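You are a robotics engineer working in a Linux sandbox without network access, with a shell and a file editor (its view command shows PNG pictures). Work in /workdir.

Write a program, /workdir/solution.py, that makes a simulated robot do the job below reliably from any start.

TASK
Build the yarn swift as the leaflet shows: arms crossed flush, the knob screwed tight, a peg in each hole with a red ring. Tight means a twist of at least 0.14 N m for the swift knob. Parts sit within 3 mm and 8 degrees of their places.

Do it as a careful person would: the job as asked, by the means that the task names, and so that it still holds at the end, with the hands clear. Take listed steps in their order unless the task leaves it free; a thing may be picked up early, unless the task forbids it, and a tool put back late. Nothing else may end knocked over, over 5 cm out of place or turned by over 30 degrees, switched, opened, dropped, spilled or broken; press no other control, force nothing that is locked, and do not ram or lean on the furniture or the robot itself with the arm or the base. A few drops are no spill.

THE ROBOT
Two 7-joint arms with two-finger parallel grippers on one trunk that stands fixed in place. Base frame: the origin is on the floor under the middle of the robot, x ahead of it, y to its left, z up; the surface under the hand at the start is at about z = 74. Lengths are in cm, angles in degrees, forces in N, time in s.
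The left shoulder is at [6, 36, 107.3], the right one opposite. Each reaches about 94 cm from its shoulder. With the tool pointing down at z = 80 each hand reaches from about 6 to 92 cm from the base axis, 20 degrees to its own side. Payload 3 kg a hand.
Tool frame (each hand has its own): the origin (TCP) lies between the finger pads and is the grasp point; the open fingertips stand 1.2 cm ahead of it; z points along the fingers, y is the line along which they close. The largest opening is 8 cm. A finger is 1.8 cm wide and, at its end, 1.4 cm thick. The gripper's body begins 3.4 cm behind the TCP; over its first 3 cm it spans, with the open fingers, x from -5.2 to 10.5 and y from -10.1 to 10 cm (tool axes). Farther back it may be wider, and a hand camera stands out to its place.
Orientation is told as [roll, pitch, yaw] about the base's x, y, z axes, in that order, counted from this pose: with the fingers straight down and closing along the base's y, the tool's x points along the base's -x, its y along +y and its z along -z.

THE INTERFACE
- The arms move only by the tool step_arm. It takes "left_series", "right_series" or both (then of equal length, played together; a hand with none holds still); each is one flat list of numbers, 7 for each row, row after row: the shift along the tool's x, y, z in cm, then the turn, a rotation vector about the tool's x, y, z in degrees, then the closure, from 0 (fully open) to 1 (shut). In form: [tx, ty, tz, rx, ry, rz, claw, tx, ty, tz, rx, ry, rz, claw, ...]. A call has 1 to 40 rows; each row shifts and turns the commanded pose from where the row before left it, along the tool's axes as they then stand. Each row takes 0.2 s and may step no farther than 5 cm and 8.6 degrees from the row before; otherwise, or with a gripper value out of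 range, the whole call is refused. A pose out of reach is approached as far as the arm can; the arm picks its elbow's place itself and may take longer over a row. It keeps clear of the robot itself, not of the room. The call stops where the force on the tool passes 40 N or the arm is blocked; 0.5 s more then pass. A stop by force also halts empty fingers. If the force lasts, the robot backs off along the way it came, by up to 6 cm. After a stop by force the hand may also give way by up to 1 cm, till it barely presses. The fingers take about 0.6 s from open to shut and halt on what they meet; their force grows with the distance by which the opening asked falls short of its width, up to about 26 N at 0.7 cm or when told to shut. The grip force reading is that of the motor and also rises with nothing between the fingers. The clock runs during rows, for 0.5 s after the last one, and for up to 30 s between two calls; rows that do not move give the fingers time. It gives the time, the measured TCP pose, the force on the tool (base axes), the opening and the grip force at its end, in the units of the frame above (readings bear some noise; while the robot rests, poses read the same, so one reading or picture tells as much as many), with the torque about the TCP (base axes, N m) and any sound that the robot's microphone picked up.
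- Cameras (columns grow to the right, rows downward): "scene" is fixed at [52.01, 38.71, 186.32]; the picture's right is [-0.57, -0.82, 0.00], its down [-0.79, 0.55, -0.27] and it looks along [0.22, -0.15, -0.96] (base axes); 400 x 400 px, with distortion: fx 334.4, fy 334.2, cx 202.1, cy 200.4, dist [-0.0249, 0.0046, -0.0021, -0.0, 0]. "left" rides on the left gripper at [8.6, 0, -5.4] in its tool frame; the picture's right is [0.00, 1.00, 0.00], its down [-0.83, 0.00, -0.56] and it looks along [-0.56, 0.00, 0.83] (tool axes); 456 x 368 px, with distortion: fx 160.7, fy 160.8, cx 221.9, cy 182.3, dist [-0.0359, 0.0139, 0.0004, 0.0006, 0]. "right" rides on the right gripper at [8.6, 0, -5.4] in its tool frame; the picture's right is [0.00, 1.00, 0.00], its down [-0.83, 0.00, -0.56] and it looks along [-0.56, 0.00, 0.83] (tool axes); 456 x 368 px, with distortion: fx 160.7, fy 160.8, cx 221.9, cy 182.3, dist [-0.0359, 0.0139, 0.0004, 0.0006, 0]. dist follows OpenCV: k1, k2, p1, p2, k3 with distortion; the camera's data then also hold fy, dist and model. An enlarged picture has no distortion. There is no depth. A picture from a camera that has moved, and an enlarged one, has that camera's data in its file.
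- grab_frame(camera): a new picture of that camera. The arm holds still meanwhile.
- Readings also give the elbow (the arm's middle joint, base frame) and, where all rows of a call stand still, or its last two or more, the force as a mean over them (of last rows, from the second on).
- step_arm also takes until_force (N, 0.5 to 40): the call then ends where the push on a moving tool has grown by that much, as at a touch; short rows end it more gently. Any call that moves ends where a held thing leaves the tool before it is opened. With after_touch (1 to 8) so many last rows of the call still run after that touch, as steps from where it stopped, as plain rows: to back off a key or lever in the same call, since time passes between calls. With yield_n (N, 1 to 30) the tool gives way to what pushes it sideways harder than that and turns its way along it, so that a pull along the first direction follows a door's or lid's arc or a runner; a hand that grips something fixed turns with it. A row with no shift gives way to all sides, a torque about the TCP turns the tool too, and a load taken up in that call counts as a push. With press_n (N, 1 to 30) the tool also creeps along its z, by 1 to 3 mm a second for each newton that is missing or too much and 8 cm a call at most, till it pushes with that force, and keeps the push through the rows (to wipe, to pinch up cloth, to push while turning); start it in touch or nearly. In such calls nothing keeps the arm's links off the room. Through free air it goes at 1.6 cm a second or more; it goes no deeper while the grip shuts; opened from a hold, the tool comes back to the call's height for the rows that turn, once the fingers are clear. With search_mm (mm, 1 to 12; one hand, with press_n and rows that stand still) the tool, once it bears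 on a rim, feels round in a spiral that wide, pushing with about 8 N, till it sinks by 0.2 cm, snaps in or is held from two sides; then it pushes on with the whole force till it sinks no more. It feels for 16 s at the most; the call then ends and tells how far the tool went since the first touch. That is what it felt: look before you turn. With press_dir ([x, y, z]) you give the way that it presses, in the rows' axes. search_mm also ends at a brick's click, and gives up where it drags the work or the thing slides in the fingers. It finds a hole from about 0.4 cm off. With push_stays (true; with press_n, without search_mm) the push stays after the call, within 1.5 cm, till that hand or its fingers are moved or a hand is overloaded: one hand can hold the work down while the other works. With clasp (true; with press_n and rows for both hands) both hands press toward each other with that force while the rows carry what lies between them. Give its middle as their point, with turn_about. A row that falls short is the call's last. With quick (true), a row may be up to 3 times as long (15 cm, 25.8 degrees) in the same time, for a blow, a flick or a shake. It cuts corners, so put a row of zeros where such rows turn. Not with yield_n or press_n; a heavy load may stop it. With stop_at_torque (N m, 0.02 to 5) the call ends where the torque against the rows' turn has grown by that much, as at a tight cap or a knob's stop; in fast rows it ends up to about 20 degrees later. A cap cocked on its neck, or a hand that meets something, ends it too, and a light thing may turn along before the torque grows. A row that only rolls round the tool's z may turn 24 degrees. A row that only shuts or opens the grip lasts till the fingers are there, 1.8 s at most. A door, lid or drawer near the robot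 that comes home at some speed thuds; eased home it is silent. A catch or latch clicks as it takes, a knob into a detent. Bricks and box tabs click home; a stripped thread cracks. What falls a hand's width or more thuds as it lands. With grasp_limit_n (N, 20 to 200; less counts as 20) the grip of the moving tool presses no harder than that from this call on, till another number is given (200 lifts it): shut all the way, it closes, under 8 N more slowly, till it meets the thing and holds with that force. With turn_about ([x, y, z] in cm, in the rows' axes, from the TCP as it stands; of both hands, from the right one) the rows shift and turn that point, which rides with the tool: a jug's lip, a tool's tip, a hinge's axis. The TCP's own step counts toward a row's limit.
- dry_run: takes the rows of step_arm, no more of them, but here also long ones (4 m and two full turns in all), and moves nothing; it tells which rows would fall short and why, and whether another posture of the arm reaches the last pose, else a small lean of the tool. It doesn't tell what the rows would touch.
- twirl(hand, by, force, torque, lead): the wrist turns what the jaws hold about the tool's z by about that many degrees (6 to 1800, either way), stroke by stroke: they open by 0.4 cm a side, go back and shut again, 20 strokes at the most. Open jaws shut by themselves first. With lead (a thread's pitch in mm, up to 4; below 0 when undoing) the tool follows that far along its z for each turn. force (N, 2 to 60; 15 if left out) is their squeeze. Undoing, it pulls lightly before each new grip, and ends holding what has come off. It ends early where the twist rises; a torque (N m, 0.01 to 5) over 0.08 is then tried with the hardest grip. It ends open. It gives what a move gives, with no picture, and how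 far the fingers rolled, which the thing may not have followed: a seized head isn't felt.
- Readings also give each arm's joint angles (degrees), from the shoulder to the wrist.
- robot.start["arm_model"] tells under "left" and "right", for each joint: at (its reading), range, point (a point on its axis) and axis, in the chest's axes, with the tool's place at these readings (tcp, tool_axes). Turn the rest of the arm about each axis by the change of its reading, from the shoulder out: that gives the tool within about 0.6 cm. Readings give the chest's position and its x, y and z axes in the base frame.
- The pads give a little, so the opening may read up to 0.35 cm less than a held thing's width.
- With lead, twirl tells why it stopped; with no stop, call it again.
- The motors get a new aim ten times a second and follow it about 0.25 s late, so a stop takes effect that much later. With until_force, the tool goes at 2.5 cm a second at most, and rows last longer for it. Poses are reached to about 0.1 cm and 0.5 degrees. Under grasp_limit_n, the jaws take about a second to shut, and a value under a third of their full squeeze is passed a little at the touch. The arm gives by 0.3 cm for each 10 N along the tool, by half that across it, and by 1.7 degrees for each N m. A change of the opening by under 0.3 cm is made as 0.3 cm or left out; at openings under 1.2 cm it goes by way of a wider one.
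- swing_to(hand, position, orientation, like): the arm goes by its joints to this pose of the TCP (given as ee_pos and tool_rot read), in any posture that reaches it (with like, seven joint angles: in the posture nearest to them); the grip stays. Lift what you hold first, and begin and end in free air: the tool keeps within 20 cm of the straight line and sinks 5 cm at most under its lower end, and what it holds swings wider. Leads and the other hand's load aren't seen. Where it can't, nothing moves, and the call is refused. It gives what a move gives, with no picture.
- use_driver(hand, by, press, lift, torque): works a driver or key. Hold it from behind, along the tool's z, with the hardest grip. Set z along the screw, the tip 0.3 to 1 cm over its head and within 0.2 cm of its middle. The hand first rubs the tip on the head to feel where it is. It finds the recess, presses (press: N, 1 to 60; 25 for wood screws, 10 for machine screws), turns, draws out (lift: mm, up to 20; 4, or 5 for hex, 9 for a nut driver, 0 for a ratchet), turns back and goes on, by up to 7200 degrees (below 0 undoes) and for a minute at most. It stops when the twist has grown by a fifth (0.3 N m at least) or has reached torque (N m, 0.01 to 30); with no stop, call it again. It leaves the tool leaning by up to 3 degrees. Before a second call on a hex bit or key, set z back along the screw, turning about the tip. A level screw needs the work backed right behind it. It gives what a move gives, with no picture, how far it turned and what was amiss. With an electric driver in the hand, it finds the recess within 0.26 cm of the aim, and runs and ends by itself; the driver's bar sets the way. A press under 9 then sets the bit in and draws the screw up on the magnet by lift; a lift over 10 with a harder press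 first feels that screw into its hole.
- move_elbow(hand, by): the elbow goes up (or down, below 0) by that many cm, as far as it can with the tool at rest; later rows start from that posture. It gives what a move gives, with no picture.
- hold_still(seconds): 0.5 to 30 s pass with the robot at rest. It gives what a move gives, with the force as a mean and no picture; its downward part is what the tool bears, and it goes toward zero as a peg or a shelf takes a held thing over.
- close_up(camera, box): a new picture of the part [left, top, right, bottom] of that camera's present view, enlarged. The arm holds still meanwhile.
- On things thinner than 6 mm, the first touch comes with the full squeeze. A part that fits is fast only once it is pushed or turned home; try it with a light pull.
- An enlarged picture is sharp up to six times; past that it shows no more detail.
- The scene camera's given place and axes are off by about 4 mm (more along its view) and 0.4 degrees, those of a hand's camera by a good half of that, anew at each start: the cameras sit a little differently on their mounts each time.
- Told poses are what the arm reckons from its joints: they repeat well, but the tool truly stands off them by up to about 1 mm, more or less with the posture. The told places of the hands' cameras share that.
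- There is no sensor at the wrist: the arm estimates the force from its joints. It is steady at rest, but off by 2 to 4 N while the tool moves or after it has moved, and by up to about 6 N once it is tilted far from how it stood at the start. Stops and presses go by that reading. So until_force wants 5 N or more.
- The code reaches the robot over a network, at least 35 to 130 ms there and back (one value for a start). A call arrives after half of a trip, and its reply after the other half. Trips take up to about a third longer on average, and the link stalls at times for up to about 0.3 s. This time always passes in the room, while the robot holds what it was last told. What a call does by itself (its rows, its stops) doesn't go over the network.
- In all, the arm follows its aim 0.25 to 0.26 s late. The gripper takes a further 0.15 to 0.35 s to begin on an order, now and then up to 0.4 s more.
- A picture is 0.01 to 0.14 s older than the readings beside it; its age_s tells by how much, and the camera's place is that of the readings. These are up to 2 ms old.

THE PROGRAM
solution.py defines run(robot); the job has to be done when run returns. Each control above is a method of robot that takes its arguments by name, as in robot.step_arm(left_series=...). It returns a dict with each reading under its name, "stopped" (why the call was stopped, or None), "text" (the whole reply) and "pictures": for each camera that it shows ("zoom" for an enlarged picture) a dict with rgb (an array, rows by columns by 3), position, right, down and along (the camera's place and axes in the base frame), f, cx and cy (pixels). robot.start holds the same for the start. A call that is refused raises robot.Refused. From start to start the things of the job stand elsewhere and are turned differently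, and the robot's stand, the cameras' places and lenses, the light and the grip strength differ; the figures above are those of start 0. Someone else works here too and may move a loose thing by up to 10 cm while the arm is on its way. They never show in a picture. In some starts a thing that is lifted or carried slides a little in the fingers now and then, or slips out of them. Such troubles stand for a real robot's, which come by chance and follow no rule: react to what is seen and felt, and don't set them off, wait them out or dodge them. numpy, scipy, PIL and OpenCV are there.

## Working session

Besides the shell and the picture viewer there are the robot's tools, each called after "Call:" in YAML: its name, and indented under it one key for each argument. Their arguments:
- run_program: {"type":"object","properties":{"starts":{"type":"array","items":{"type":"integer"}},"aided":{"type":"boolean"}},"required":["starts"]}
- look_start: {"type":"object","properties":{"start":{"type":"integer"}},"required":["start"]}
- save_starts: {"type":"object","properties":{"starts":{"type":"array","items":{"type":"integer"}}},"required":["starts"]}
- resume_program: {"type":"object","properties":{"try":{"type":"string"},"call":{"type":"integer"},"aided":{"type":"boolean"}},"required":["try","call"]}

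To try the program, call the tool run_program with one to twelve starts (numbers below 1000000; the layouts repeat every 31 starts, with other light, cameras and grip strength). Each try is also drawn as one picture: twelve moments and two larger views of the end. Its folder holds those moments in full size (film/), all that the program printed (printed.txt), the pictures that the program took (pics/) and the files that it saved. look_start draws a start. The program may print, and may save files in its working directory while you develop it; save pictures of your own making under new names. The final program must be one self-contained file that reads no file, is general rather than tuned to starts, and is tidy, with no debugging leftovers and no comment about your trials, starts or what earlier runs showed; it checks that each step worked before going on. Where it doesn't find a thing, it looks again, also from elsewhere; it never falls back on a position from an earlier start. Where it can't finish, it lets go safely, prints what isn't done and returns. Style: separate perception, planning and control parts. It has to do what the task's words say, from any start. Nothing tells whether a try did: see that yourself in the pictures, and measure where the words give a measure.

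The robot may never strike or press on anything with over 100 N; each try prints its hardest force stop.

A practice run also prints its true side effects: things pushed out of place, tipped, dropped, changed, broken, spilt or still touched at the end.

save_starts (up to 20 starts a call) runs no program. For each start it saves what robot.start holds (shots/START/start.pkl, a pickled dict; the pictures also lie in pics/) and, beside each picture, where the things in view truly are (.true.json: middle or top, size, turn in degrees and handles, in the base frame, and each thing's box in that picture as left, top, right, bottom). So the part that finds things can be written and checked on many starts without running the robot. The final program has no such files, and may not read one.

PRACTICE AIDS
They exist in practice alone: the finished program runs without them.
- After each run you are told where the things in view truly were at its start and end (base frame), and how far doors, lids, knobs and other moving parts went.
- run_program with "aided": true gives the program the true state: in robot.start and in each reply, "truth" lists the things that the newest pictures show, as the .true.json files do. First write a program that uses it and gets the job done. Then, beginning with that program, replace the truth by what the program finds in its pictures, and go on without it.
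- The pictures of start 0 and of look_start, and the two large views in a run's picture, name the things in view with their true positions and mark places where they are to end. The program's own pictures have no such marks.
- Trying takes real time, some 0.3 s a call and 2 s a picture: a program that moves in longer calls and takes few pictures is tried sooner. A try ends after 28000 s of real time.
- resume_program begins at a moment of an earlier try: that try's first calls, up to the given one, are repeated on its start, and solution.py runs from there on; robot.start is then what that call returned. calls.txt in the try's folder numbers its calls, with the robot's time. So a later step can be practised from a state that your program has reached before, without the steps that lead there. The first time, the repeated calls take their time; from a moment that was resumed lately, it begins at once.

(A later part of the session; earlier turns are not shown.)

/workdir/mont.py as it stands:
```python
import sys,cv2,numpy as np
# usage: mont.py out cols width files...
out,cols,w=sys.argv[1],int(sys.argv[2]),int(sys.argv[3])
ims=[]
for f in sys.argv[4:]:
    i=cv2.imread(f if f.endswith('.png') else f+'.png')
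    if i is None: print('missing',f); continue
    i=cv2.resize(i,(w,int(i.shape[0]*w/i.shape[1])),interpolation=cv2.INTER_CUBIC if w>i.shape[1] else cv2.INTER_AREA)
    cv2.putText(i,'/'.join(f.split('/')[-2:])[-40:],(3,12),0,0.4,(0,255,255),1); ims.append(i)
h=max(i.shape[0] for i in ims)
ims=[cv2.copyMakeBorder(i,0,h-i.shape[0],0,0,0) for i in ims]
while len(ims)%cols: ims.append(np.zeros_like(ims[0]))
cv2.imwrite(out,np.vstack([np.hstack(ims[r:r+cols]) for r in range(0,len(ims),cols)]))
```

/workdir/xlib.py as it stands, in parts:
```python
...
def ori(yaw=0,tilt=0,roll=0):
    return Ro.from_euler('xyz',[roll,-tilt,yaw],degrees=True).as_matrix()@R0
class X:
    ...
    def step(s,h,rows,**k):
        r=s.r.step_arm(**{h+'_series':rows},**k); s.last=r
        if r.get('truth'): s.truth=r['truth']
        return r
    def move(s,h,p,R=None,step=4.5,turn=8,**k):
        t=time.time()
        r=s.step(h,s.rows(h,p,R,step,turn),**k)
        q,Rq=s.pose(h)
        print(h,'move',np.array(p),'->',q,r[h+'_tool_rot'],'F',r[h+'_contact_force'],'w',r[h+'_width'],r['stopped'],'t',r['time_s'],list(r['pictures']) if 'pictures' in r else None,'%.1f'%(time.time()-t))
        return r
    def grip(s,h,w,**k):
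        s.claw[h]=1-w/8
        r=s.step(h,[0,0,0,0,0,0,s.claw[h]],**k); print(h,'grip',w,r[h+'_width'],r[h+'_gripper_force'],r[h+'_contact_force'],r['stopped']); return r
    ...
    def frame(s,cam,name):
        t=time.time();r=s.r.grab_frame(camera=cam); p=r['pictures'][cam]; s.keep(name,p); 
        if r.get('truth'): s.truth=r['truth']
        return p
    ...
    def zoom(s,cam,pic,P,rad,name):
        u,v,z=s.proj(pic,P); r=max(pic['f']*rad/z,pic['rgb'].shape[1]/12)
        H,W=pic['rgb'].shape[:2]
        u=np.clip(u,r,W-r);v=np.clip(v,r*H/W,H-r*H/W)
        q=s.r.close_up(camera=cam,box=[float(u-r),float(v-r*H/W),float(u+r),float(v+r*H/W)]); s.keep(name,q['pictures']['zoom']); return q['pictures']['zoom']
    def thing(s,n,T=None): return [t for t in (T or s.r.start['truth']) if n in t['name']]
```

View /tmp/a.png

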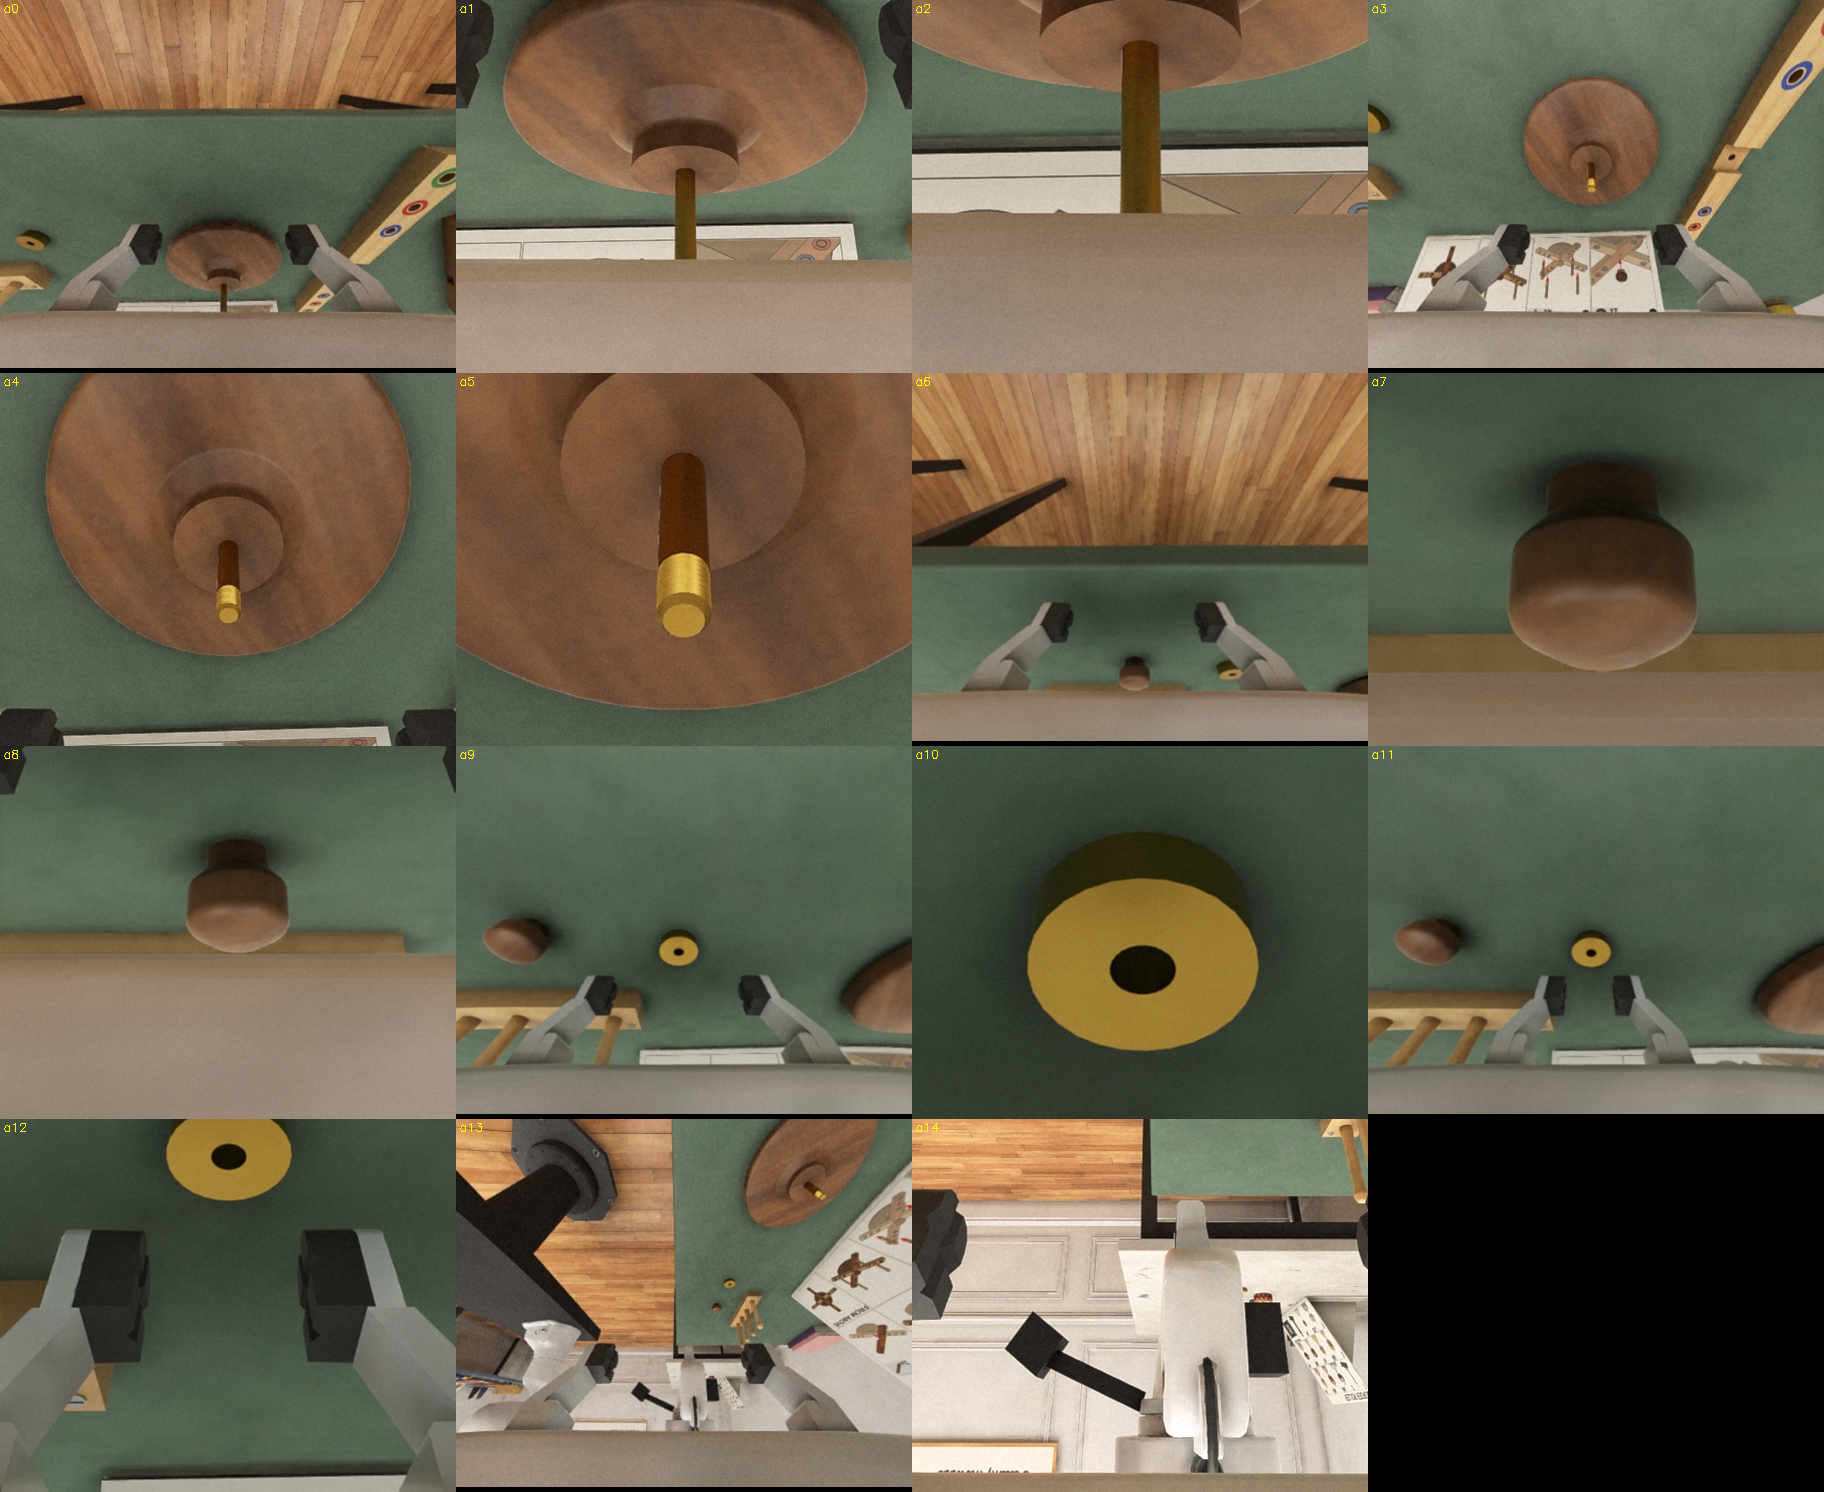

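```bash
cd /workdir; cat > e2.py <<'E'
def run(robot):
    x=X(robot)
    foot=np.array(x.thing('foot')[0]['centre']);ring=np.array(x.thing('ring')[0]['centre']);knob=np.array(x.thing('knob')[0]['centre'])
    def tr():
        x.frame('scene','s'); print([(t['name'],t['centre'],t['yaw'],t['tilt']) for t in x.truth if 'peg' not in t['name']])
    h='left'
    x.grip(h,3)
    x.move(h,[foot[0],foot[1],88],ori(0,0))
    x.move(h,[foot[0],foot[1],80],ori(0,0),step=2)
    r=robot.hold_still(seconds=0.5);print(r['left_contact_force'])
    x.grip(h,0)
    r=x.move(h,[foot[0],foot[1],82],ori(0,0),step=1)
    r=robot.hold_still(seconds=0.5);print(r['left_contact_force'])
    x.move(h,[66,10,82],ori(0,0),step=2)
    x.move(h,[66,10,79.5],ori(0,0),step=1,until_force=6)
    x.grip(h,3)
    x.move(h,[66,10,90],ori(0,0))
    x.move(h,[60,35,100],ori(0,0))
    tr()
    foot=np.array(x.thing('foot',x.truth)[0]['centre'])
    h='right'
    x.grip(h,5)
    x.move(h,[ring[0],ring[1],92],ori(0,0))
    x.move(h,[ring[0],ring[1],78],ori(0,0))
    x.move(h,[ring[0],ring[1],74.5],ori(0,0),step=0.5,until_force=6)
    x.move(h,[ring[0],ring[1],75.35],ori(0,0),step=0.5)
    x.grip(h,0)
    x.move(h,[ring[0],ring[1],87],ori(0,0))
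    x.move(h,[foot[0],foot[1],87],ori(0,0))
    x.move(h,[foot[0],foot[1],84.5],ori(0,0))
    p=x.frame(h,'a0'); x.zoom(h,p,[foot[0],foot[1],83],3,'a1'); print(x.truth)
    r=x.move(h,[foot[0],foot[1],77],ori(0,0),step=0.5,until_force=6); print(r['text'])
    p=x.frame(h,'a2'); x.zoom(h,p,[foot[0],foot[1],80],4,'a3'); print(x.truth)
    x.grip(h,5)
    x.move(h,[foot[0],foot[1],90],ori(0,0))
    x.move(h,[55,-20,100],ori(0,0))
    tr()
E
cat xlib.py e2.py > solution.py
```

```text
(no output)
```

Call:
run_program:
  starts: [3]
  aided: true

```text
start 3: the program ran to its end; ended at 39 s after 31 calls; force stops 0; side effects: none; picture: runs/005_start3/film.png
truly, at the start (base frame, cm): swift foot middle [76.6, 20.9, 78.2], turned 26.0 degrees; bearing ring middle [72.4, -4.3, 74.5], turned -37.0 degrees; lower swift arm middle [77.1, 38.8, 75.0], turned -4.0 degrees; upper swift arm middle [81.2, 59.4, 75.0], turned -141.0 degrees; skein peg middle [81.0, -11.0, 79.9], turned -90.0 degrees; skein peg middle [81.0, -16.0, 79.9], turned -90.0 degrees; skein peg middle [81.0, -21.0, 79.9], turned -90.0 degrees; skein peg middle [81.0, -26.0, 79.9], turned -90.0 degrees; swift knob middle [71.0, -15.8, 75.3], turned 123.0 degrees
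truly, at the end (base frame, cm): swift foot middle [66.0, 10.1, 78.2], turned 27.0 degrees; bearing ring middle [66.1, 10.0, 78.5], turned -36.0 degrees; lower swift arm middle [77.1, 38.8, 75.0], turned -4.0 degrees; upper swift arm middle [81.2, 59.4, 75.0], turned -141.0 degrees; skein peg middle [81.0, -11.0, 79.9], turned -90.0 degrees; skein peg middle [81.0, -16.0, 79.9], turned -90.0 degrees; skein peg middle [81.0, -21.0, 79.9], turned -90.0 degrees; skein peg middle [81.0, -26.0, 79.9], turned -90.0 degrees; swift knob middle [71.0, -15.8, 75.3], turned 123.0 degrees
_elbow: [16.0, 35.81, 138.39]
right_ee_pos: [66.02, 10.03, 79.34]
right_tool_rot: [0.1, 0.3, -0.3]
right_contact_force: [-0.5, -0.8, 0.2]
right_wrist_torque: [0.05, -0.02, 0.0]
right_width: 2.88
right_gripper_force: 35.7
right_joint angles: [33.8, 58.9, 5.4, 68.3, -5.5, 53.2, 40.2]
right_elbow: [31.6, -17.92, 116.6]
right joints allow a turn about the tool's z of: [90.0, -270.0]
chest position: [0.01, 0.01, 107.3]
chest axes: [[1.0, 0.0, 0.0], [0.0, 1.0, 0.0], [0.0, 0.0, 1.0]]
stopped in row 13 (right hand): the force on the tool changed by as much as was asked; the commanded pose now lies on the row's line, as far along as the tool got
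[{'name': 'swift foot', 'centre': [66.0, 10.1, 78.2], 'size': [16.0, 16.0, 8.4], 'yaw': 27.0, 'tilt': 0, 'foot_top_z': [74.0, 82.4]}, {'name': 'bearing ring', 'centre': [66.1, 10.0, 78.5], 'size': [3.0, 3.0, 1.0], 'yaw': -36.0, 'tilt': 0, 'foot_top_z': [78.0, 79.0]}, {'name': 'lower swift arm', 'centre': [77.1, 38.8, 75.0], 'size': [35.0, 3.4, 2.0], 'yaw': -4.0, 'tilt': 0, 'foot_top_z': [74.0, 76.0]}, {'name': 'upper swift arm', 'centre': [81.2, 59.4, 75.0], 'size': [35.0, 3.4, 2.0], 'yaw': -141.0, 'tilt': 0, 'foot_top_z': [74.0, 76.0]}, {'name': 'skein peg', 'centre': [81.0, -11.0, 79.9], 'size': [1.7, 1.7, 10.8], 'yaw': -90.0, 'tilt': 0, 'foot_top_z': [74.5, 85.3]}, {'name': 'skein peg', 'centre': [81.0, -16.0, 79.9], 'size': [1.7, 1.7, 10.8], 'yaw': -90.0, 'tilt': 0, 'foot_top_z': [74.5, 85.3]}, {'name': 'skein peg', 'centre': [81.0, -21.0, 79.9], 'size': [1.7, 1.7, 10.8], 'yaw': -90.0, 'tilt': 0, 'foot_top_z': [74.5, 85.3]}, {'name': 'skein peg', 'centre': [81.0, -26.0, 79.9], 'size': [1.7, 1.7, 10.8], 'yaw': -90.0, 'tilt': 0, 'foot_top_z': [74.5, 85.3]}, {'name': 'swift knob', 'centre': [71.0, -15.8, 75.3], 'size': [3.4, 3.4, 2.6], 'yaw': 123.0, 'tilt': 0, 'foot_top_z': [74.0, 76.6]}, {'name': 'leaflet', 'centre': [102.4, 11.1, 87.3], 'size': [42.0, 19.3, 26.5], 'yaw': -87.0, 'tilt': 0, 'foot_top_z': [74.0, 100.5]}]
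right grip 5 4.98 0.0 [-0.3, -0.9, 0.1] None
right move [66. 10. 90.] -> [65.97 10.07 89.98] [0.0, -0.1, 0.2] F [-0.2, -0.8, 0.2] w 4.98 None t 36.3 [] 0.7
right move [ 55 -20 100] -> [ 55.03 -20.01 100.09] [0.1, -0.3, 0.2] F [0.0, -1.0, 0.0] w 4.98 None t 38.6 [] 1.2
[('swift foot', [66.0, 10.1, 78.2], 27.0, 0), ('bearing ring', [66.1, 10.0, 78.5], -36.0, 0), ('lower swift arm', [77.1, 38.8, 75.0], -4.0, 0), ('upper swift arm', [81.2, 59.4, 75.0], -141.0, 0), ('swift knob', [71.0, -15.8, 75.3], 123.0, 0)]
```

```bash
cd /workdir; cut -c1-220 runs/005_start3/printed.txt | head -32; cd runs/005_start3; python3 ../../mont.py /tmp/a.png 4 456 a0 a1 a2 a3
```

```text
left grip 3 3.01 0.1 [0.1, 0.1, 0.0] None
left move [76.6 20.9 88. ] -> [76.51 20.82 87.95] [0.0, 0.2, 0.0] F [-2.0, -0.3, 0.4] w 3.01 None t 3.7 [] 1.2
left move [76.6 20.9 80. ] -> [76.74 20.87 80.1 ] [0.0, -0.2, 0.0] F [-0.2, -1.3, 0.4] w 3.01 None t 5.1 [] 0.7
[-0.4, -1.1, 0.1]
left grip 0 0.79 36.4 [0.0, -1.5, 0.2] None
left move [76.6 20.9 82. ] -> [76.58 20.93 82.07] [0.0, -0.2, 0.0] F [-1.1, -0.6, -2.9] w 0.79 None t 8.5 [] 0.9
[-1.1, -0.6, -3.2]
left move [66 10 82] -> [66.04  9.96 82.  ] [0.0, 0.1, 0.0] F [-1.3, -0.4, -2.2] w 0.79 None t 11.8 [] 1.8
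left move [66.  10.  79.5] -> [66.09  9.92 80.01] [-0.1, 0.1, 0.0] F [-0.6, 0.2, -1.4] w 0.79 stopped in row 3 (left hand): the force on the tool changed by as much as was asked; the commanded pose now lies on the row's 
left grip 3 2.98 0.1 [-0.7, 0.1, 1.1] None
left move [66 10 90] -> [66.03 10.02 90.  ] [-0.1, 0.1, 0.0] F [-0.9, -1.2, -0.1] w 2.98 None t 16.0 [] 0.6
left move [ 60  35 100] -> [ 59.92  34.95 100.04] [-0.1, 0.0, -0.1] F [-1.0, -1.0, -0.2] w 2.98 None t 18.0 [] 1.0
[('swift foot', [66.0, 10.0, 78.2], 27.0, 0), ('bearing ring', [72.4, -4.3, 74.5], -37.0, 0), ('lower swift arm', [77.1, 38.8, 75.0], -4.0, 0), ('upper swift arm', [81.2, 59.4, 75.0], -141.0, 0), ('swift knob', [71.0, -1
right grip 5 4.99 0.1 [-0.3, -0.5, 0.0] None
right move [72.4 -4.3 92. ] -> [72.44 -4.31 92.03] [-0.1, 0.1, 0.1] F [0.3, -0.9, -0.1] w 4.99 None t 20.8 [] 0.8
right move [72.4 -4.3 78. ] -> [72.43 -4.29 78.01] [0.0, 0.0, 0.1] F [1.1, -1.3, -1.0] w 4.99 None t 22.4 [] 0.7
right move [72.4 -4.3 74.5] -> [72.4  -4.31 75.29] [0.0, 0.0, 0.0] F [0.2, -1.0, 0.5] w 4.99 stopped in row 8 (right hand): the force on the tool changed by as much as was asked; the commanded pose now lies on the row's 
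right move [72.4  -4.3  75.35] -> [72.4  -4.31 75.29] [0.0, 0.0, 0.1] F [0.0, -1.1, 0.7] w 4.99 None t 25.4 [] 0.6
right grip 0 2.88 35.7 [-0.4, -0.8, -0.3] None
right move [72.4 -4.3 87. ] -> [72.32 -4.32 87.06] [0.1, -0.2, 0.2] F [0.1, -2.4, -1.7] w 2.88 None t 28.3 [] 1.1
right move [66. 10. 87.] -> [66.15  9.94 86.93] [0.0, -0.3, 0.1] F [0.8, -0.9, -1.8] w 2.88 None t 29.7 [] 1.2
right move [66.  10.  84.5] -> [65.9  10.04 84.5 ] [0.1, 0.3, -0.3] F [-0.1, -0.1, -0.9] w 2.88 None t 30.4 [] 0.8
[{'name': 'swift foot', 'centre': [66.0, 10.0, 78.2], 'size': [16.0, 16.0, 8.4], 'yaw': 27.0, 'tilt': 0, 'foot_top_z': [74.0, 82.4]}, {'name': 'bearing ring', 'centre': [65.9, 10.0, 83.7], 'size': [3.0, 3.0, 1.0], 'yaw':
right move [66. 10. 77.] -> [66.02 10.03 79.34] [0.1, 0.3, -0.3] F [-0.5, -0.8, 0.2] w 2.88 stopped in row 13 (right hand): the force on the tool changed by as much as was asked; the commanded pose now lies on the row's 
time_s: 33.8
left_ee_pos: [59.93, 34.89, 100.03]
left_tool_rot: [0.2, -0.1, -0.1]
left_contact_force: [-0.6, -0.7, 1.0]
left_wrist_torque: [-0.06, 0.05, -0.02]
left_width: 2.98
left_gripper_force: 0.2
left_joint angles: [-0.3, 3.2, 1.6, 125.6, -0.3, 51.0, 1.4]
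```

View /tmp/a.png

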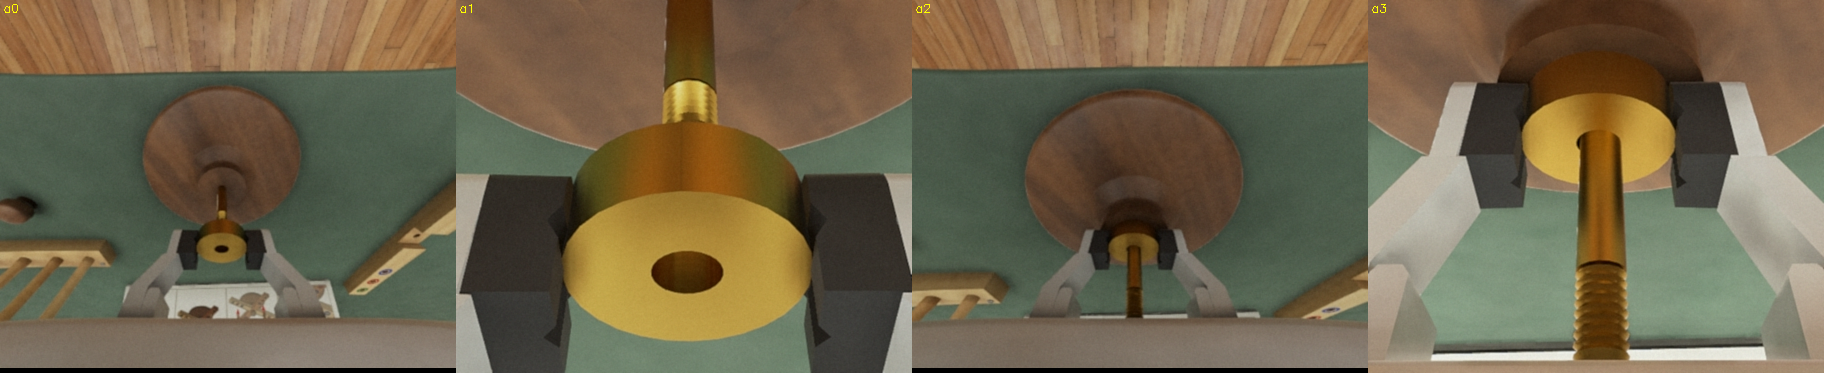

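```bash
cd /workdir; tail -3 runs/005_start3/calls.txt | cut -c1-200; cat > e3.py <<'E'
def run(robot):
    x=X(robot); x.claw['left']=1-3/8; x.claw['right']=1-5/8
    def tr(peg=False):
        x.frame('scene','s'); print([(t['name'][:8],t['centre'],t['yaw'],t['tilt']) for t in x.truth if ('peg' in t['name'])==peg])
    T=lambda n:x.thing(n,x.truth)[0]
    tr()
    foot=np.array(T('foot')['centre']);lo=T('lower');up=T('upper');knob=np.array(T('knob')['centre'])
    h='left'
    x.grip(h,6)
    c=lo['centre'];R=ori(lo['yaw'])
    x.move(h,[c[0],c[1],85],R)
    p=x.frame(h,'a0'); x.zoom(h,p,c,5,'a1')
    x.move(h,[c[0],c[1],75.4],R,step=1)
    x.grip(h,0)
    x.move(h,[c[0],c[1],88],R)
    R=ori(-45)
    x.move(h,[foot[0],foot[1],88],R)
    x.move(h,[foot[0],foot[1],84.5],R,step=1)
    x.move(h,[foot[0],foot[1],84.5],R,step=1)
    p=x.frame(h,'a2'); x.zoom(h,p,[foot[0],foot[1],83],4,'a3'); tr()
    x.move(h,[foot[0],foot[1],79],R,step=0.5,until_force=6)
    x.grip(h,6)
    x.move(h,[foot[0],foot[1],90],R); tr()
    p=x.frame(h,'a4'); x.zoom(h,p,[foot[0],foot[1],81],4,'a5')
    c=up['centre'];R=ori(up['yaw']+180)
    x.move(h,[c[0],c[1],90],R)
    x.move(h,[c[0],c[1],76.35],R,step=1)
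    x.grip(h,0)
    x.move(h,[c[0],c[1],88],R)
    R=ori(T('lower')['yaw']+90)
    x.move(h,[foot[0],foot[1],88],R)
    x.move(h,[foot[0],foot[1],85.5],R,step=1)
    x.move(h,[foot[0],foot[1],85.5],R,step=1)
    p=x.frame(h,'a6'); x.zoom(h,p,[foot[0],foot[1],84],4,'a7'); tr()
    x.move(h,[foot[0],foot[1],81],R,step=0.5,until_force=6); tr()
    x.grip(h,5)
    x.move(h,[foot[0],foot[1],90],R); tr()
    p=x.frame(h,'a8'); x.zoom(h,p,[foot[0],foot[1],81],4,'a9')
    x.move(h,[55,38,100],ori(0))
    h='right'
    x.move(h,[knob[0],knob[1],92],ori(0))
    x.move(h,[knob[0],knob[1],76.0],ori(0),step=1.5)
    x.grip(h,0)
    x.move(h,[knob[0],knob[1],92],ori(0))
    x.move(h,[foot[0],foot[1],92],ori(0))
    x.move(h,[foot[0],foot[1],85.5],ori(0),step=1)
    x.move(h,[foot[0],foot[1],85.5],ori(0),step=1)
    p=x.frame(h,'a10'); x.zoom(h,p,[foot[0],foot[1],84],4,'a11'); tr()
    x.move(h,[foot[0],foot[1],82],ori(0),step=0.3,until_force=6); tr()
E
cat xlib.py e3.py > solution.py
```

```text
29 36.3 s step_arm
30 38.6 s step_arm
31 38.7 s grab_frame
```

Call:
resume_program:
  try: "005_start3"
  call: 31
  aided: true

```text
start 3: the program ran to its end; ended at 92 s after 50 calls; force stops 0; side effects: swift knob is still touched; picture: runs/006_start3/film.png
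truly, at the start (base frame, cm): swift foot middle [76.6, 20.9, 78.2], turned 26.0 degrees; bearing ring middle [72.4, -4.3, 74.5], turned -37.0 degrees; lower swift arm middle [77.1, 38.8, 75.0], turned -4.0 degrees; upper swift arm middle [81.2, 59.4, 75.0], turned -141.0 degrees; skein peg middle [81.0, -11.0, 79.9], turned -90.0 degrees; skein peg middle [81.0, -16.0, 79.9], turned -90.0 degrees; skein peg middle [81.0, -21.0, 79.9], turned -90.0 degrees; skein peg middle [81.0, -26.0, 79.9], turned -90.0 degrees; swift knob middle [71.0, -15.8, 75.3], turned 123.0 degrees
truly, at the end (base frame, cm): swift foot middle [66.1, 10.2, 78.2], turned 27.0 degrees; lower swift arm middle [66.1, 10.1, 80.0], turned -45.0 degrees; upper swift arm middle [66.1, 10.1, 80.0], turned -135.0 degrees; skein peg middle [81.0, -11.0, 79.9], turned -90.0 degrees; skein peg middle [81.0, -16.0, 79.9], turned -90.0 degrees; skein peg middle [81.0, -21.0, 79.9], turned -90.0 degrees; skein peg middle [81.0, -26.0, 79.9], turned -90.0 degrees; swift knob middle [65.9, 10.1, 83.7], turned 124.0 degrees; leaflet middle [102.4, 11.1, 87.3], turned -87.0 degrees
-> [65.97 10.07 83.17] [0.2, -0.3, 44.7] F [-0.6, -1.3, -0.8] w 3.39 stopped in row 7 (left hand): the force on the tool changed by as much as was asked; the commanded pose now lies on the row's line, as far along as the tool got t 72.5 [] 3.1
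[('swift fo', [66.1, 10.1, 78.2], 27.0, 0), ('bearing ', [66.1, 10.1, 78.5], -33.0, 0), ('lower sw', [66.1, 10.1, 80.0], -45.0, 0), ('upper sw', [66.0, 10.2, 81.9], -136.0, 0), ('swift kn', [71.0, -15.8, 75.3], 123.0, 0), ('leaflet', [102.4, 11.1, 87.3], -87.0, 0)]
left grip 5 4.99 0.0 [-1.4, -1.0, 0.5] None
left move [66.  10.1 90. ] -> [66.06 10.07 89.98] [-0.1, 0.1, 45.2] F [-1.1, -1.2, -0.8] w 4.99 None t 74.8 [] 0.5
[('swift fo', [66.1, 10.2, 78.2], 27.0, 0), ('bearing ', [66.1, 10.2, 78.5], -33.0, 0), ('lower sw', [66.1, 10.1, 80.0], -45.0, 0), ('upper sw', [66.1, 10.1, 80.0], -135.0, 0), ('swift kn', [71.0, -15.8, 75.3], 123.0, 0), ('leaflet', [102.4, 11.1, 87.3], -87.0, 0)]
left move [ 55  38 100] -> [54.96 38.02 99.96] [-0.3, 0.0, -0.1] F [-0.9, -1.5, 0.6] w 4.99 None t 77.3 [] 1.1
right move [ 71.  -15.8  92. ] -> [ 71.   -15.82  92.04] [0.0, 0.1, 0.2] F [-2.1, 0.4, -0.3] w 4.98 None t 78.8 [] 0.8
right move [ 71.  -15.8  76. ] -> [ 71.04 -15.75  75.98] [0.0, -0.1, -0.3] F [0.5, -2.1, 0.6] w 4.98 None t 81.6 [] 1.4
right grip 0 3.3 35.9 [0.3, -2.0, 0.2] None
right move [ 71.  -15.8  92. ] -> [ 70.97 -15.8   92.04] [0.1, 0.2, 0.3] F [-0.5, -0.9, -1.6] w 3.3 None t 84.8 [] 1.5
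right move [66.  10.1 92. ] -> [66.12 10.04 91.95] [-0.2, -0.3, 0.0] F [0.6, -0.1, 0.2] w 3.3 None t 86.6 [] 1.9
right move [66.  10.1 85.5] -> [65.95 10.13 85.43] [-0.1, -0.3, 0.0] F [-0.4, -1.2, -0.6] w 3.3 None t 88.5 [] 1.9
right move [66.  10.1 85.5] -> [65.97 10.12 85.56] [0.4, 0.2, 0.0] F [-0.3, -0.8, -0.1] w 3.3 None t 89.3 [] 0.8
[('swift fo', [66.1, 10.2, 78.2], 27.0, 0), ('lower sw', [66.1, 10.1, 80.0], -45.0, 0), ('upper sw', [66.1, 10.1, 80.0], -135.0, 0), ('swift kn', [65.9, 10.1, 84.9], 124.0, 0), ('leaflet', [102.4, 11.1, 87.3], -87.0, 0)]
right move [66.  10.1 82. ] -> [65.94 10.11 84.38] [0.4, 0.2, 0.0] F [-0.3, -1.6, 0.5] w 3.3 stopped in row 6 (right hand): the force on the tool changed by as much as was asked; the commanded pose now lies on the row's line, as far along as the tool got t 91.5 [] 2.1
[('swift fo', [66.1, 10.2, 78.2], 27.0, 0), ('lower sw', [66.1, 10.1, 80.0], -45.0, 0), ('upper sw', [66.1, 10.1, 80.0], -135.0, 0), ('swift kn', [65.9, 10.1, 83.7], 124.0, 0), ('leaflet', [102.4, 11.1, 87.3], -87.0, 0)]
```

```bash
cd /workdir; cut -c1-200 runs/006_start3/printed.txt | head -24; tail -1 runs/006_start3/calls.txt; cd runs/006_start3; python3 ../../mont.py /tmp/a.png 4 456 a0 a1 a2 a3 a4 a5 a6 a7 a8 a9 a10 a11
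```

```text
[('swift fo', [66.0, 10.1, 78.2], 27.0, 0), ('bearing ', [66.1, 10.0, 78.5], -36.0, 0), ('lower sw', [77.1, 38.8, 75.0], -4.0, 0), ('upper sw', [81.2, 59.4, 75.0], -141.0, 0), ('swift kn', [71.0, -15.
left grip 6 5.98 0.0 [-0.5, -0.8, 0.5] None
left move [77.1 38.8 85. ] -> [77.08 38.75 84.93] [0.1, 0.2, -4.2] F [-1.2, -0.6, 0.0] w 5.98 None t 41.9 [] 0.9
left move [77.1 38.8 75.4] -> [77.12 38.74 75.47] [0.1, 0.1, -4.1] F [-1.7, -1.0, 0.8] w 5.98 None t 44.7 [] 1.2
left grip 0 3.39 35.9 [-1.1, -0.5, 0.5] None
left move [77.1 38.8 88. ] -> [77.11 38.89 88.02] [-0.2, 0.1, -3.8] F [-0.6, -0.3, -1.4] w 3.39 None t 47.6 [] 1.7
left move [66.  10.1 88. ] -> [66.04 10.06 87.96] [0.1, 0.1, -44.7] F [-1.2, 0.0, -1.3] w 3.39 None t 49.5 [] 3.0
left move [66.  10.1 84.5] -> [66.03 10.09 84.58] [0.0, 0.0, -45.2] F [-0.6, -1.3, 0.0] w 3.39 None t 50.9 [] 1.8
left move [66.  10.1 84.5] -> [66.05 10.09 84.47] [-0.1, 0.0, -45.2] F [-0.6, -1.0, -0.3] w 3.39 None t 51.7 [] 1.0
[('swift fo', [66.0, 10.1, 78.2], 27.0, 0), ('bearing ', [66.1, 10.0, 78.5], -36.0, 0), ('lower sw', [66.1, 10.2, 84.0], -45.0, 0), ('upper sw', [81.2, 59.4, 75.0], -141.0, 0), ('swift kn', [71.0, -15
left move [66.  10.1 79. ] -> [66.01 10.09 82.65] [-0.1, 0.0, -45.2] F [0.0, -0.1, 1.6] w 3.39 stopped in row 5 (left hand): the force on the tool changed by as much as was asked; the commanded pose n
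left grip 6 5.98 0.2 [0.0, -0.3, 1.6] None
left move [66.  10.1 90. ] -> [65.94 10.16 89.94] [0.0, -0.1, -44.6] F [-1.3, -1.5, -1.0] w 5.98 None t 55.8 [] 0.5
[('swift fo', [66.1, 10.1, 78.2], 27.0, 0), ('bearing ', [66.1, 10.1, 78.5], -33.0, 0), ('lower sw', [66.1, 10.1, 80.0], -45.0, 0), ('upper sw', [81.2, 59.4, 75.0], -141.0, 0), ('swift kn', [71.0, -15
left move [81.2 59.4 90. ] -> [81.36 59.37 90.18] [0.0, -0.1, 38.7] F [-0.5, -1.3, 1.6] w 5.98 None t 59.2 [] 1.6
left move [81.2  59.4  76.35] -> [81.21 59.33 76.31] [0.1, 0.1, 39.2] F [-1.3, -1.5, 0.1] w 5.98 None t 62.6 [] 1.6
left grip 0 3.39 36.3 [-1.6, -1.5, 0.0] None
left move [81.2 59.4 88. ] -> [81.16 59.43 87.96] [0.1, 0.0, 38.8] F [-1.5, -0.5, -0.9] w 3.39 None t 65.3 [] 1.8
left move [66.  10.1 88. ] -> [66.15 10.11 88.1 ] [0.0, 0.1, 44.9] F [-1.6, -0.1, -1.1] w 3.39 None t 68.3 [] 4.7
left move [66.  10.1 85.5] -> [65.98 10.01 85.43] [-0.3, -0.1, 45.4] F [-1.1, -1.2, -1.0] w 3.39 None t 69.4 [] 1.7
left move [66.  10.1 85.5] -> [66.   10.15 85.52] [0.1, 0.3, 44.8] F [-0.7, -2.3, -1.0] w 3.39 None t 70.2 [] 1.0
[('swift fo', [66.1, 10.1, 78.2], 27.0, 0), ('bearing ', [66.1, 10.1, 78.5], -33.0, 0), ('lower sw', [66.1, 10.1, 80.0], -45.0, 0), ('upper sw', [66.1, 10.2, 84.3], -136.0, 0), ('swift kn', [71.0, -15
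left move [66.  10.1 81. ] -> [65.97 10.07 83.17] [0.2, -0.3, 44.7] F [-0.6, -1.3, -0.8] w 3.39 stopped in row 7 (left hand): the force on the tool changed by as much as was asked; the commanded pose 
[('swift fo', [66.1, 10.1, 78.2], 27.0, 0), ('bearing ', [66.1, 10.1, 78.5], -33.0, 0), ('lower sw', [66.1, 10.1, 80.0], -45.0, 0), ('upper sw', [66.0, 10.2, 81.9], -136.0, 0), ('swift kn', [71.0, -15
81 91.5 s grab_frame
```

View /tmp/a.png

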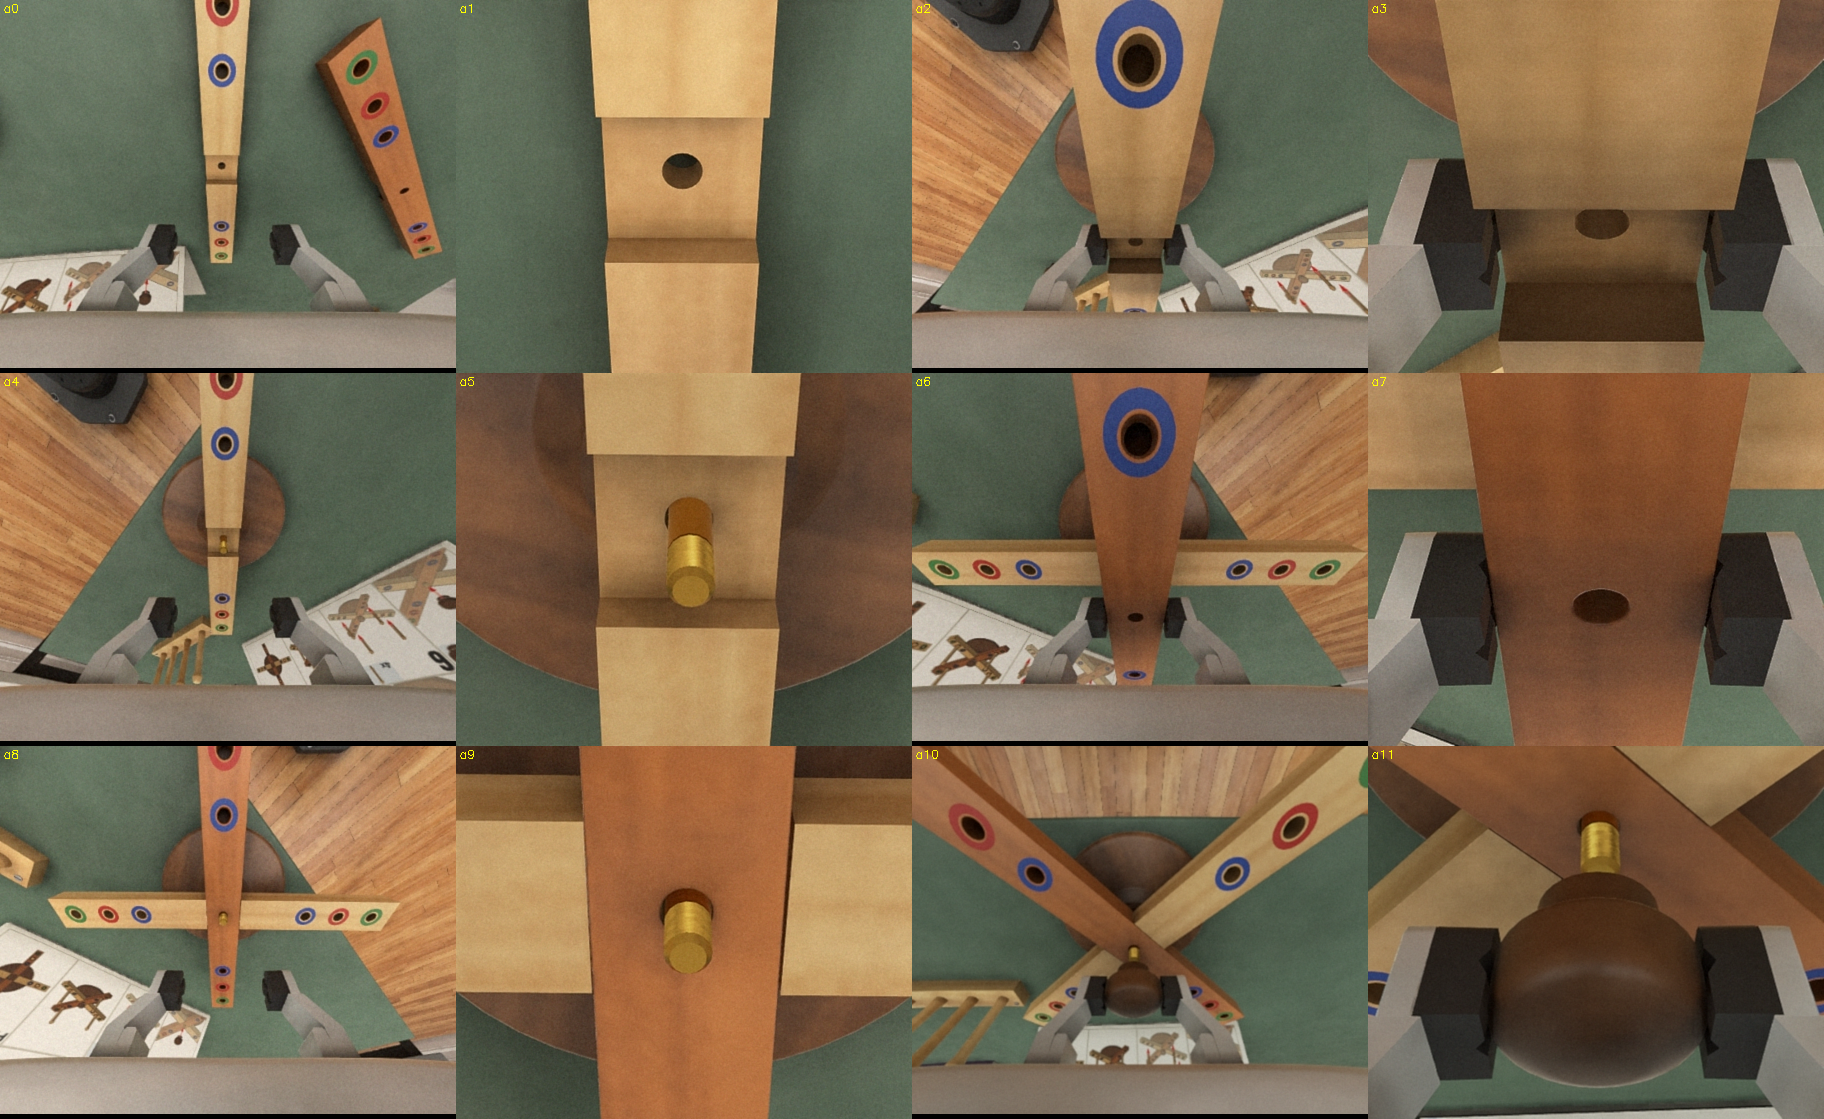

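```bash
cd /workdir; cat > e4.py <<'E'
def run(robot):
    x=X(robot); x.claw['left']=1-5/8; x.claw['right']=1
    def tr(peg=False):
        x.frame('scene','s'); print([(t['name'][:8],t['centre'],t['yaw'],t['tilt']) for t in x.truth if ('peg' in t['name'])==peg and 'leaf' not in t['name']])
    def show(r): print([l for l in r['text'].split('\n') if not l.startswith(('left','chest','right_elb'))])
    T=lambda n:x.thing(n,x.truth)[0]
    h='right'
    x.move(h,[66.0,10.1,85],ori(0))
    for i in range(3):
        r=x.step(h,[0,0,0,0,0,0,1]); print(r['right_ee_pos'],r['right_tool_rot'])
    for i in range(4):
        r=x.step(h,[-0.04,0.02,0,0,0,0,1]); print(r['right_ee_pos'],r['right_tool_rot'])
    tr()
    r=x.step(h,[0,0,0.3,0,0,0,1]*8,until_force=6); show(r); tr()
    p=x.frame(h,'a0'); x.zoom(h,p,[66,10,83],4,'a1')
    for i in range(3):
        t=time.time()
        r=robot.twirl(hand=h,by=1440,force=15,torque=0.2,lead=1.25); x.last=r; show(r); print(time.time()-t); tr()
        p=x.frame(h,'b%d'%i); x.zoom(h,p,[66,10,83],4,'c%d'%i)
E
cat xlib.py e4.py > solution.py
```

```text
(no output)
```

Call:
resume_program:
  try: "006_start3"
  call: 81
  aided: true

```text
start 3: the program ran to its end; ended at 310 s after 25 calls; force stops 0; side effects: none; picture: runs/007_start3/film.png
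truly, at the start (base frame, cm): swift foot middle [76.6, 20.9, 78.2], turned 26.0 degrees; bearing ring middle [72.4, -4.3, 74.5], turned -37.0 degrees; lower swift arm middle [77.1, 38.8, 75.0], turned -4.0 degrees; upper swift arm middle [81.2, 59.4, 75.0], turned -141.0 degrees; skein peg middle [81.0, -11.0, 79.9], turned -90.0 degrees; skein peg middle [81.0, -16.0, 79.9], turned -90.0 degrees; skein peg middle [81.0, -21.0, 79.9], turned -90.0 degrees; skein peg middle [81.0, -26.0, 79.9], turned -90.0 degrees; swift knob middle [71.0, -15.8, 75.3], turned 123.0 degrees
truly, at the end (base frame, cm): swift foot middle [66.0, 10.0, 78.2], turned 69.0 degrees; bearing ring middle [66.0, 10.0, 78.5], turned 8.0 degrees; lower swift arm middle [66.0, 10.0, 80.0], turned -18.0 degrees; upper swift arm middle [66.0, 10.0, 80.0], turned -108.0 degrees; skein peg middle [81.0, -11.0, 79.9], turned -90.0 degrees; skein peg middle [81.0, -16.0, 79.9], turned -90.0 degrees; skein peg middle [81.0, -21.0, 79.9], turned -90.0 degrees; skein peg middle [81.0, -26.0, 79.9], turned -90.0 degrees; swift knob middle [66.0, 10.0, 82.5], turned 113.0 degrees; leaflet middle [102.4, 11.1, 87.3], turned -87.0 degrees
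.1, 0.1, 0.0]', 'right_contact_force: [0.2, -1.1, 0.5]', 'right_wrist_torque: [0.2, 0.05, 0.11]', 'right_width: 3.3', 'right_gripper_force: 35.6', 'right_joint angles: [34.6, 54.4, 4.3, 68.5, -4.1, 57.4, 39.4]', "right joints allow a turn about the tool's z of: [90.0, -270.0]", "stopped in row 4 (right hand): the force on the tool changed by as much as was asked; the commanded pose now lies on the row's line, as far along as the tool got"]
[('swift fo', [66.1, 10.1, 78.2], 27.0, 0), ('bearing ', [66.1, 10.1, 78.5], -33.0, 0), ('lower sw', [66.1, 10.1, 80.0], -45.0, 0), ('upper sw', [66.1, 10.1, 80.0], -135.0, 0), ('swift kn', [66.2, 10.2, 83.8], 124.0, 0)]
['time_s: 164.4', 'right_ee_pos: [66.05, 10.22, 84.01]', 'right_tool_rot: [-0.5, 0.6, -69.9]', 'right_contact_force: [0.6, -1.7, -0.9]', 'right_mean force: [0.62, -1.86, -0.87]', 'right_wrist_torque: [0.17, 0.08, 0.07]', 'right_width: 5.12', 'right_gripper_force: 0.1', 'right_joint angles: [43.4, 54.8, -9.0, 68.8, 9.5, 57.4, 102.9]', 'fingers rolled: 970.0', 'strokes: 6']
70.65287971496582
[('swift fo', [66.1, 10.1, 78.2], 25.0, 0), ('bearing ', [66.1, 10.1, 78.5], -35.0, 0), ('lower sw', [66.1, 10.1, 80.0], -47.0, 0), ('upper sw', [66.1, 10.1, 80.0], -137.0, 0), ('swift kn', [66.1, 10.1, 83.0], -125.0, 0)]
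['time_s: 230.6', 'right_ee_pos: [66.07, 10.16, 83.61]', 'right_tool_rot: [0.0, 0.9, -70.6]', 'right_contact_force: [1.0, -1.4, -0.3]', 'right_mean force: [0.96, -1.52, -0.36]', 'right_wrist_torque: [0.21, 0.08, 0.27]', 'right_width: 5.12', 'right_gripper_force: 0.0', 'right_joint angles: [43.7, 54.7, -9.3, 69.8, 10.2, 55.9, 103.2]', 'fingers rolled: 900.0', 'strokes: 6']
70.36586880683899
[('swift fo', [66.1, 10.2, 78.2], 24.0, 0), ('bearing ', [66.1, 10.2, 78.5], -36.0, 0), ('lower sw', [66.1, 10.2, 80.0], -48.0, 0), ('upper sw', [66.1, 10.2, 80.0], -138.0, 0), ('swift kn', [66.1, 10.2, 82.6], 55.0, 0)]
['time_s: 309.4', 'right_ee_pos: [66.16, 10.09, 83.44]', 'right_tool_rot: [0.7, 0.0, 49.4]', 'right_contact_force: [0.5, -1.4, 1.0]', 'right_mean force: [0.27, -1.63, 1.02]', 'right_wrist_torque: [0.18, 0.12, 0.13]', 'right_width: 5.1', 'right_gripper_force: 0.0', 'right_joint angles: [30.1, 55.3, 10.8, 69.2, -9.7, 56.5, -7.7]', 'fingers rolled: 600.0', 'strokes: 8']
105.1488254070282
[('swift fo', [66.0, 10.0, 78.2], 69.0, 0), ('bearing ', [66.0, 10.0, 78.5], 8.0, 0), ('lower sw', [66.0, 10.0, 80.0], -18.0, 0), ('upper sw', [66.0, 10.0, 80.0], -108.0, 0), ('swift kn', [66.0, 10.0, 82.5], 113.0, 0)]
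```

```bash
cd /workdir; cut -c1-200 runs/007_start3/printed.txt | head -9; cat runs/007_start3/calls.txt | tail -26; cd runs/007_start3; python3 ../../mont.py /tmp/a.png 4 456 a0 a1 b0 c0 b1 c1 b2 c2
```

```text
right move [66.  10.1 85. ] -> [66.1  10.09 84.97] [-0.1, 0.2, 0.0] F [-0.4, -1.4, -1.4] w 3.3 None t 92.3 [] 0.9
[66.09, 10.1, 84.97] [-0.1, 0.2, 0.0]
[66.09, 10.11, 84.97] [-0.1, 0.2, 0.0]
[66.09, 10.1, 84.97] [-0.1, 0.2, 0.0]
[66.09, 10.11, 84.97] [-0.1, 0.2, 0.0]
[66.14, 10.11, 84.96] [-0.2, 0.3, 0.0]
[66.12, 10.14, 84.99] [-0.1, 0.2, 0.0]
[66.23, 10.14, 84.98] [-0.1, 0.2, 0.0]
[('swift fo', [66.1, 10.2, 78.2], 27.0, 0), ('bearing ', [66.1, 10.2, 78.5], -33.0, 0), ('lower sw', [66.1, 10.1, 80.0], -45.0, 0), ('upper sw', [66.1, 10.1, 80.0], -135.0, 0), ('swift kn', [66.2, 10.
81 91.5 s grab_frame
82 92.3 s step_arm
83 93.2 s step_arm
84 94.0 s step_arm
85 94.7 s step_arm
86 95.5 s step_arm
87 96.3 s step_arm
88 97.1 s step_arm
89 97.9 s step_arm
90 98.0 s grab_frame
91 99.4 s step_arm
92 99.5 s grab_frame
93 99.6 s grab_frame
94 99.7 s close_up
95 164.4 s twirl
96 164.5 s grab_frame
97 164.6 s grab_frame
98 164.7 s close_up
99 230.6 s twirl
100 230.7 s grab_frame
101 230.7 s grab_frame
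102 230.8 s close_up
103 309.4 s twirl
104 309.5 s grab_frame
105 309.6 s grab_frame
106 309.7 s close_up
```

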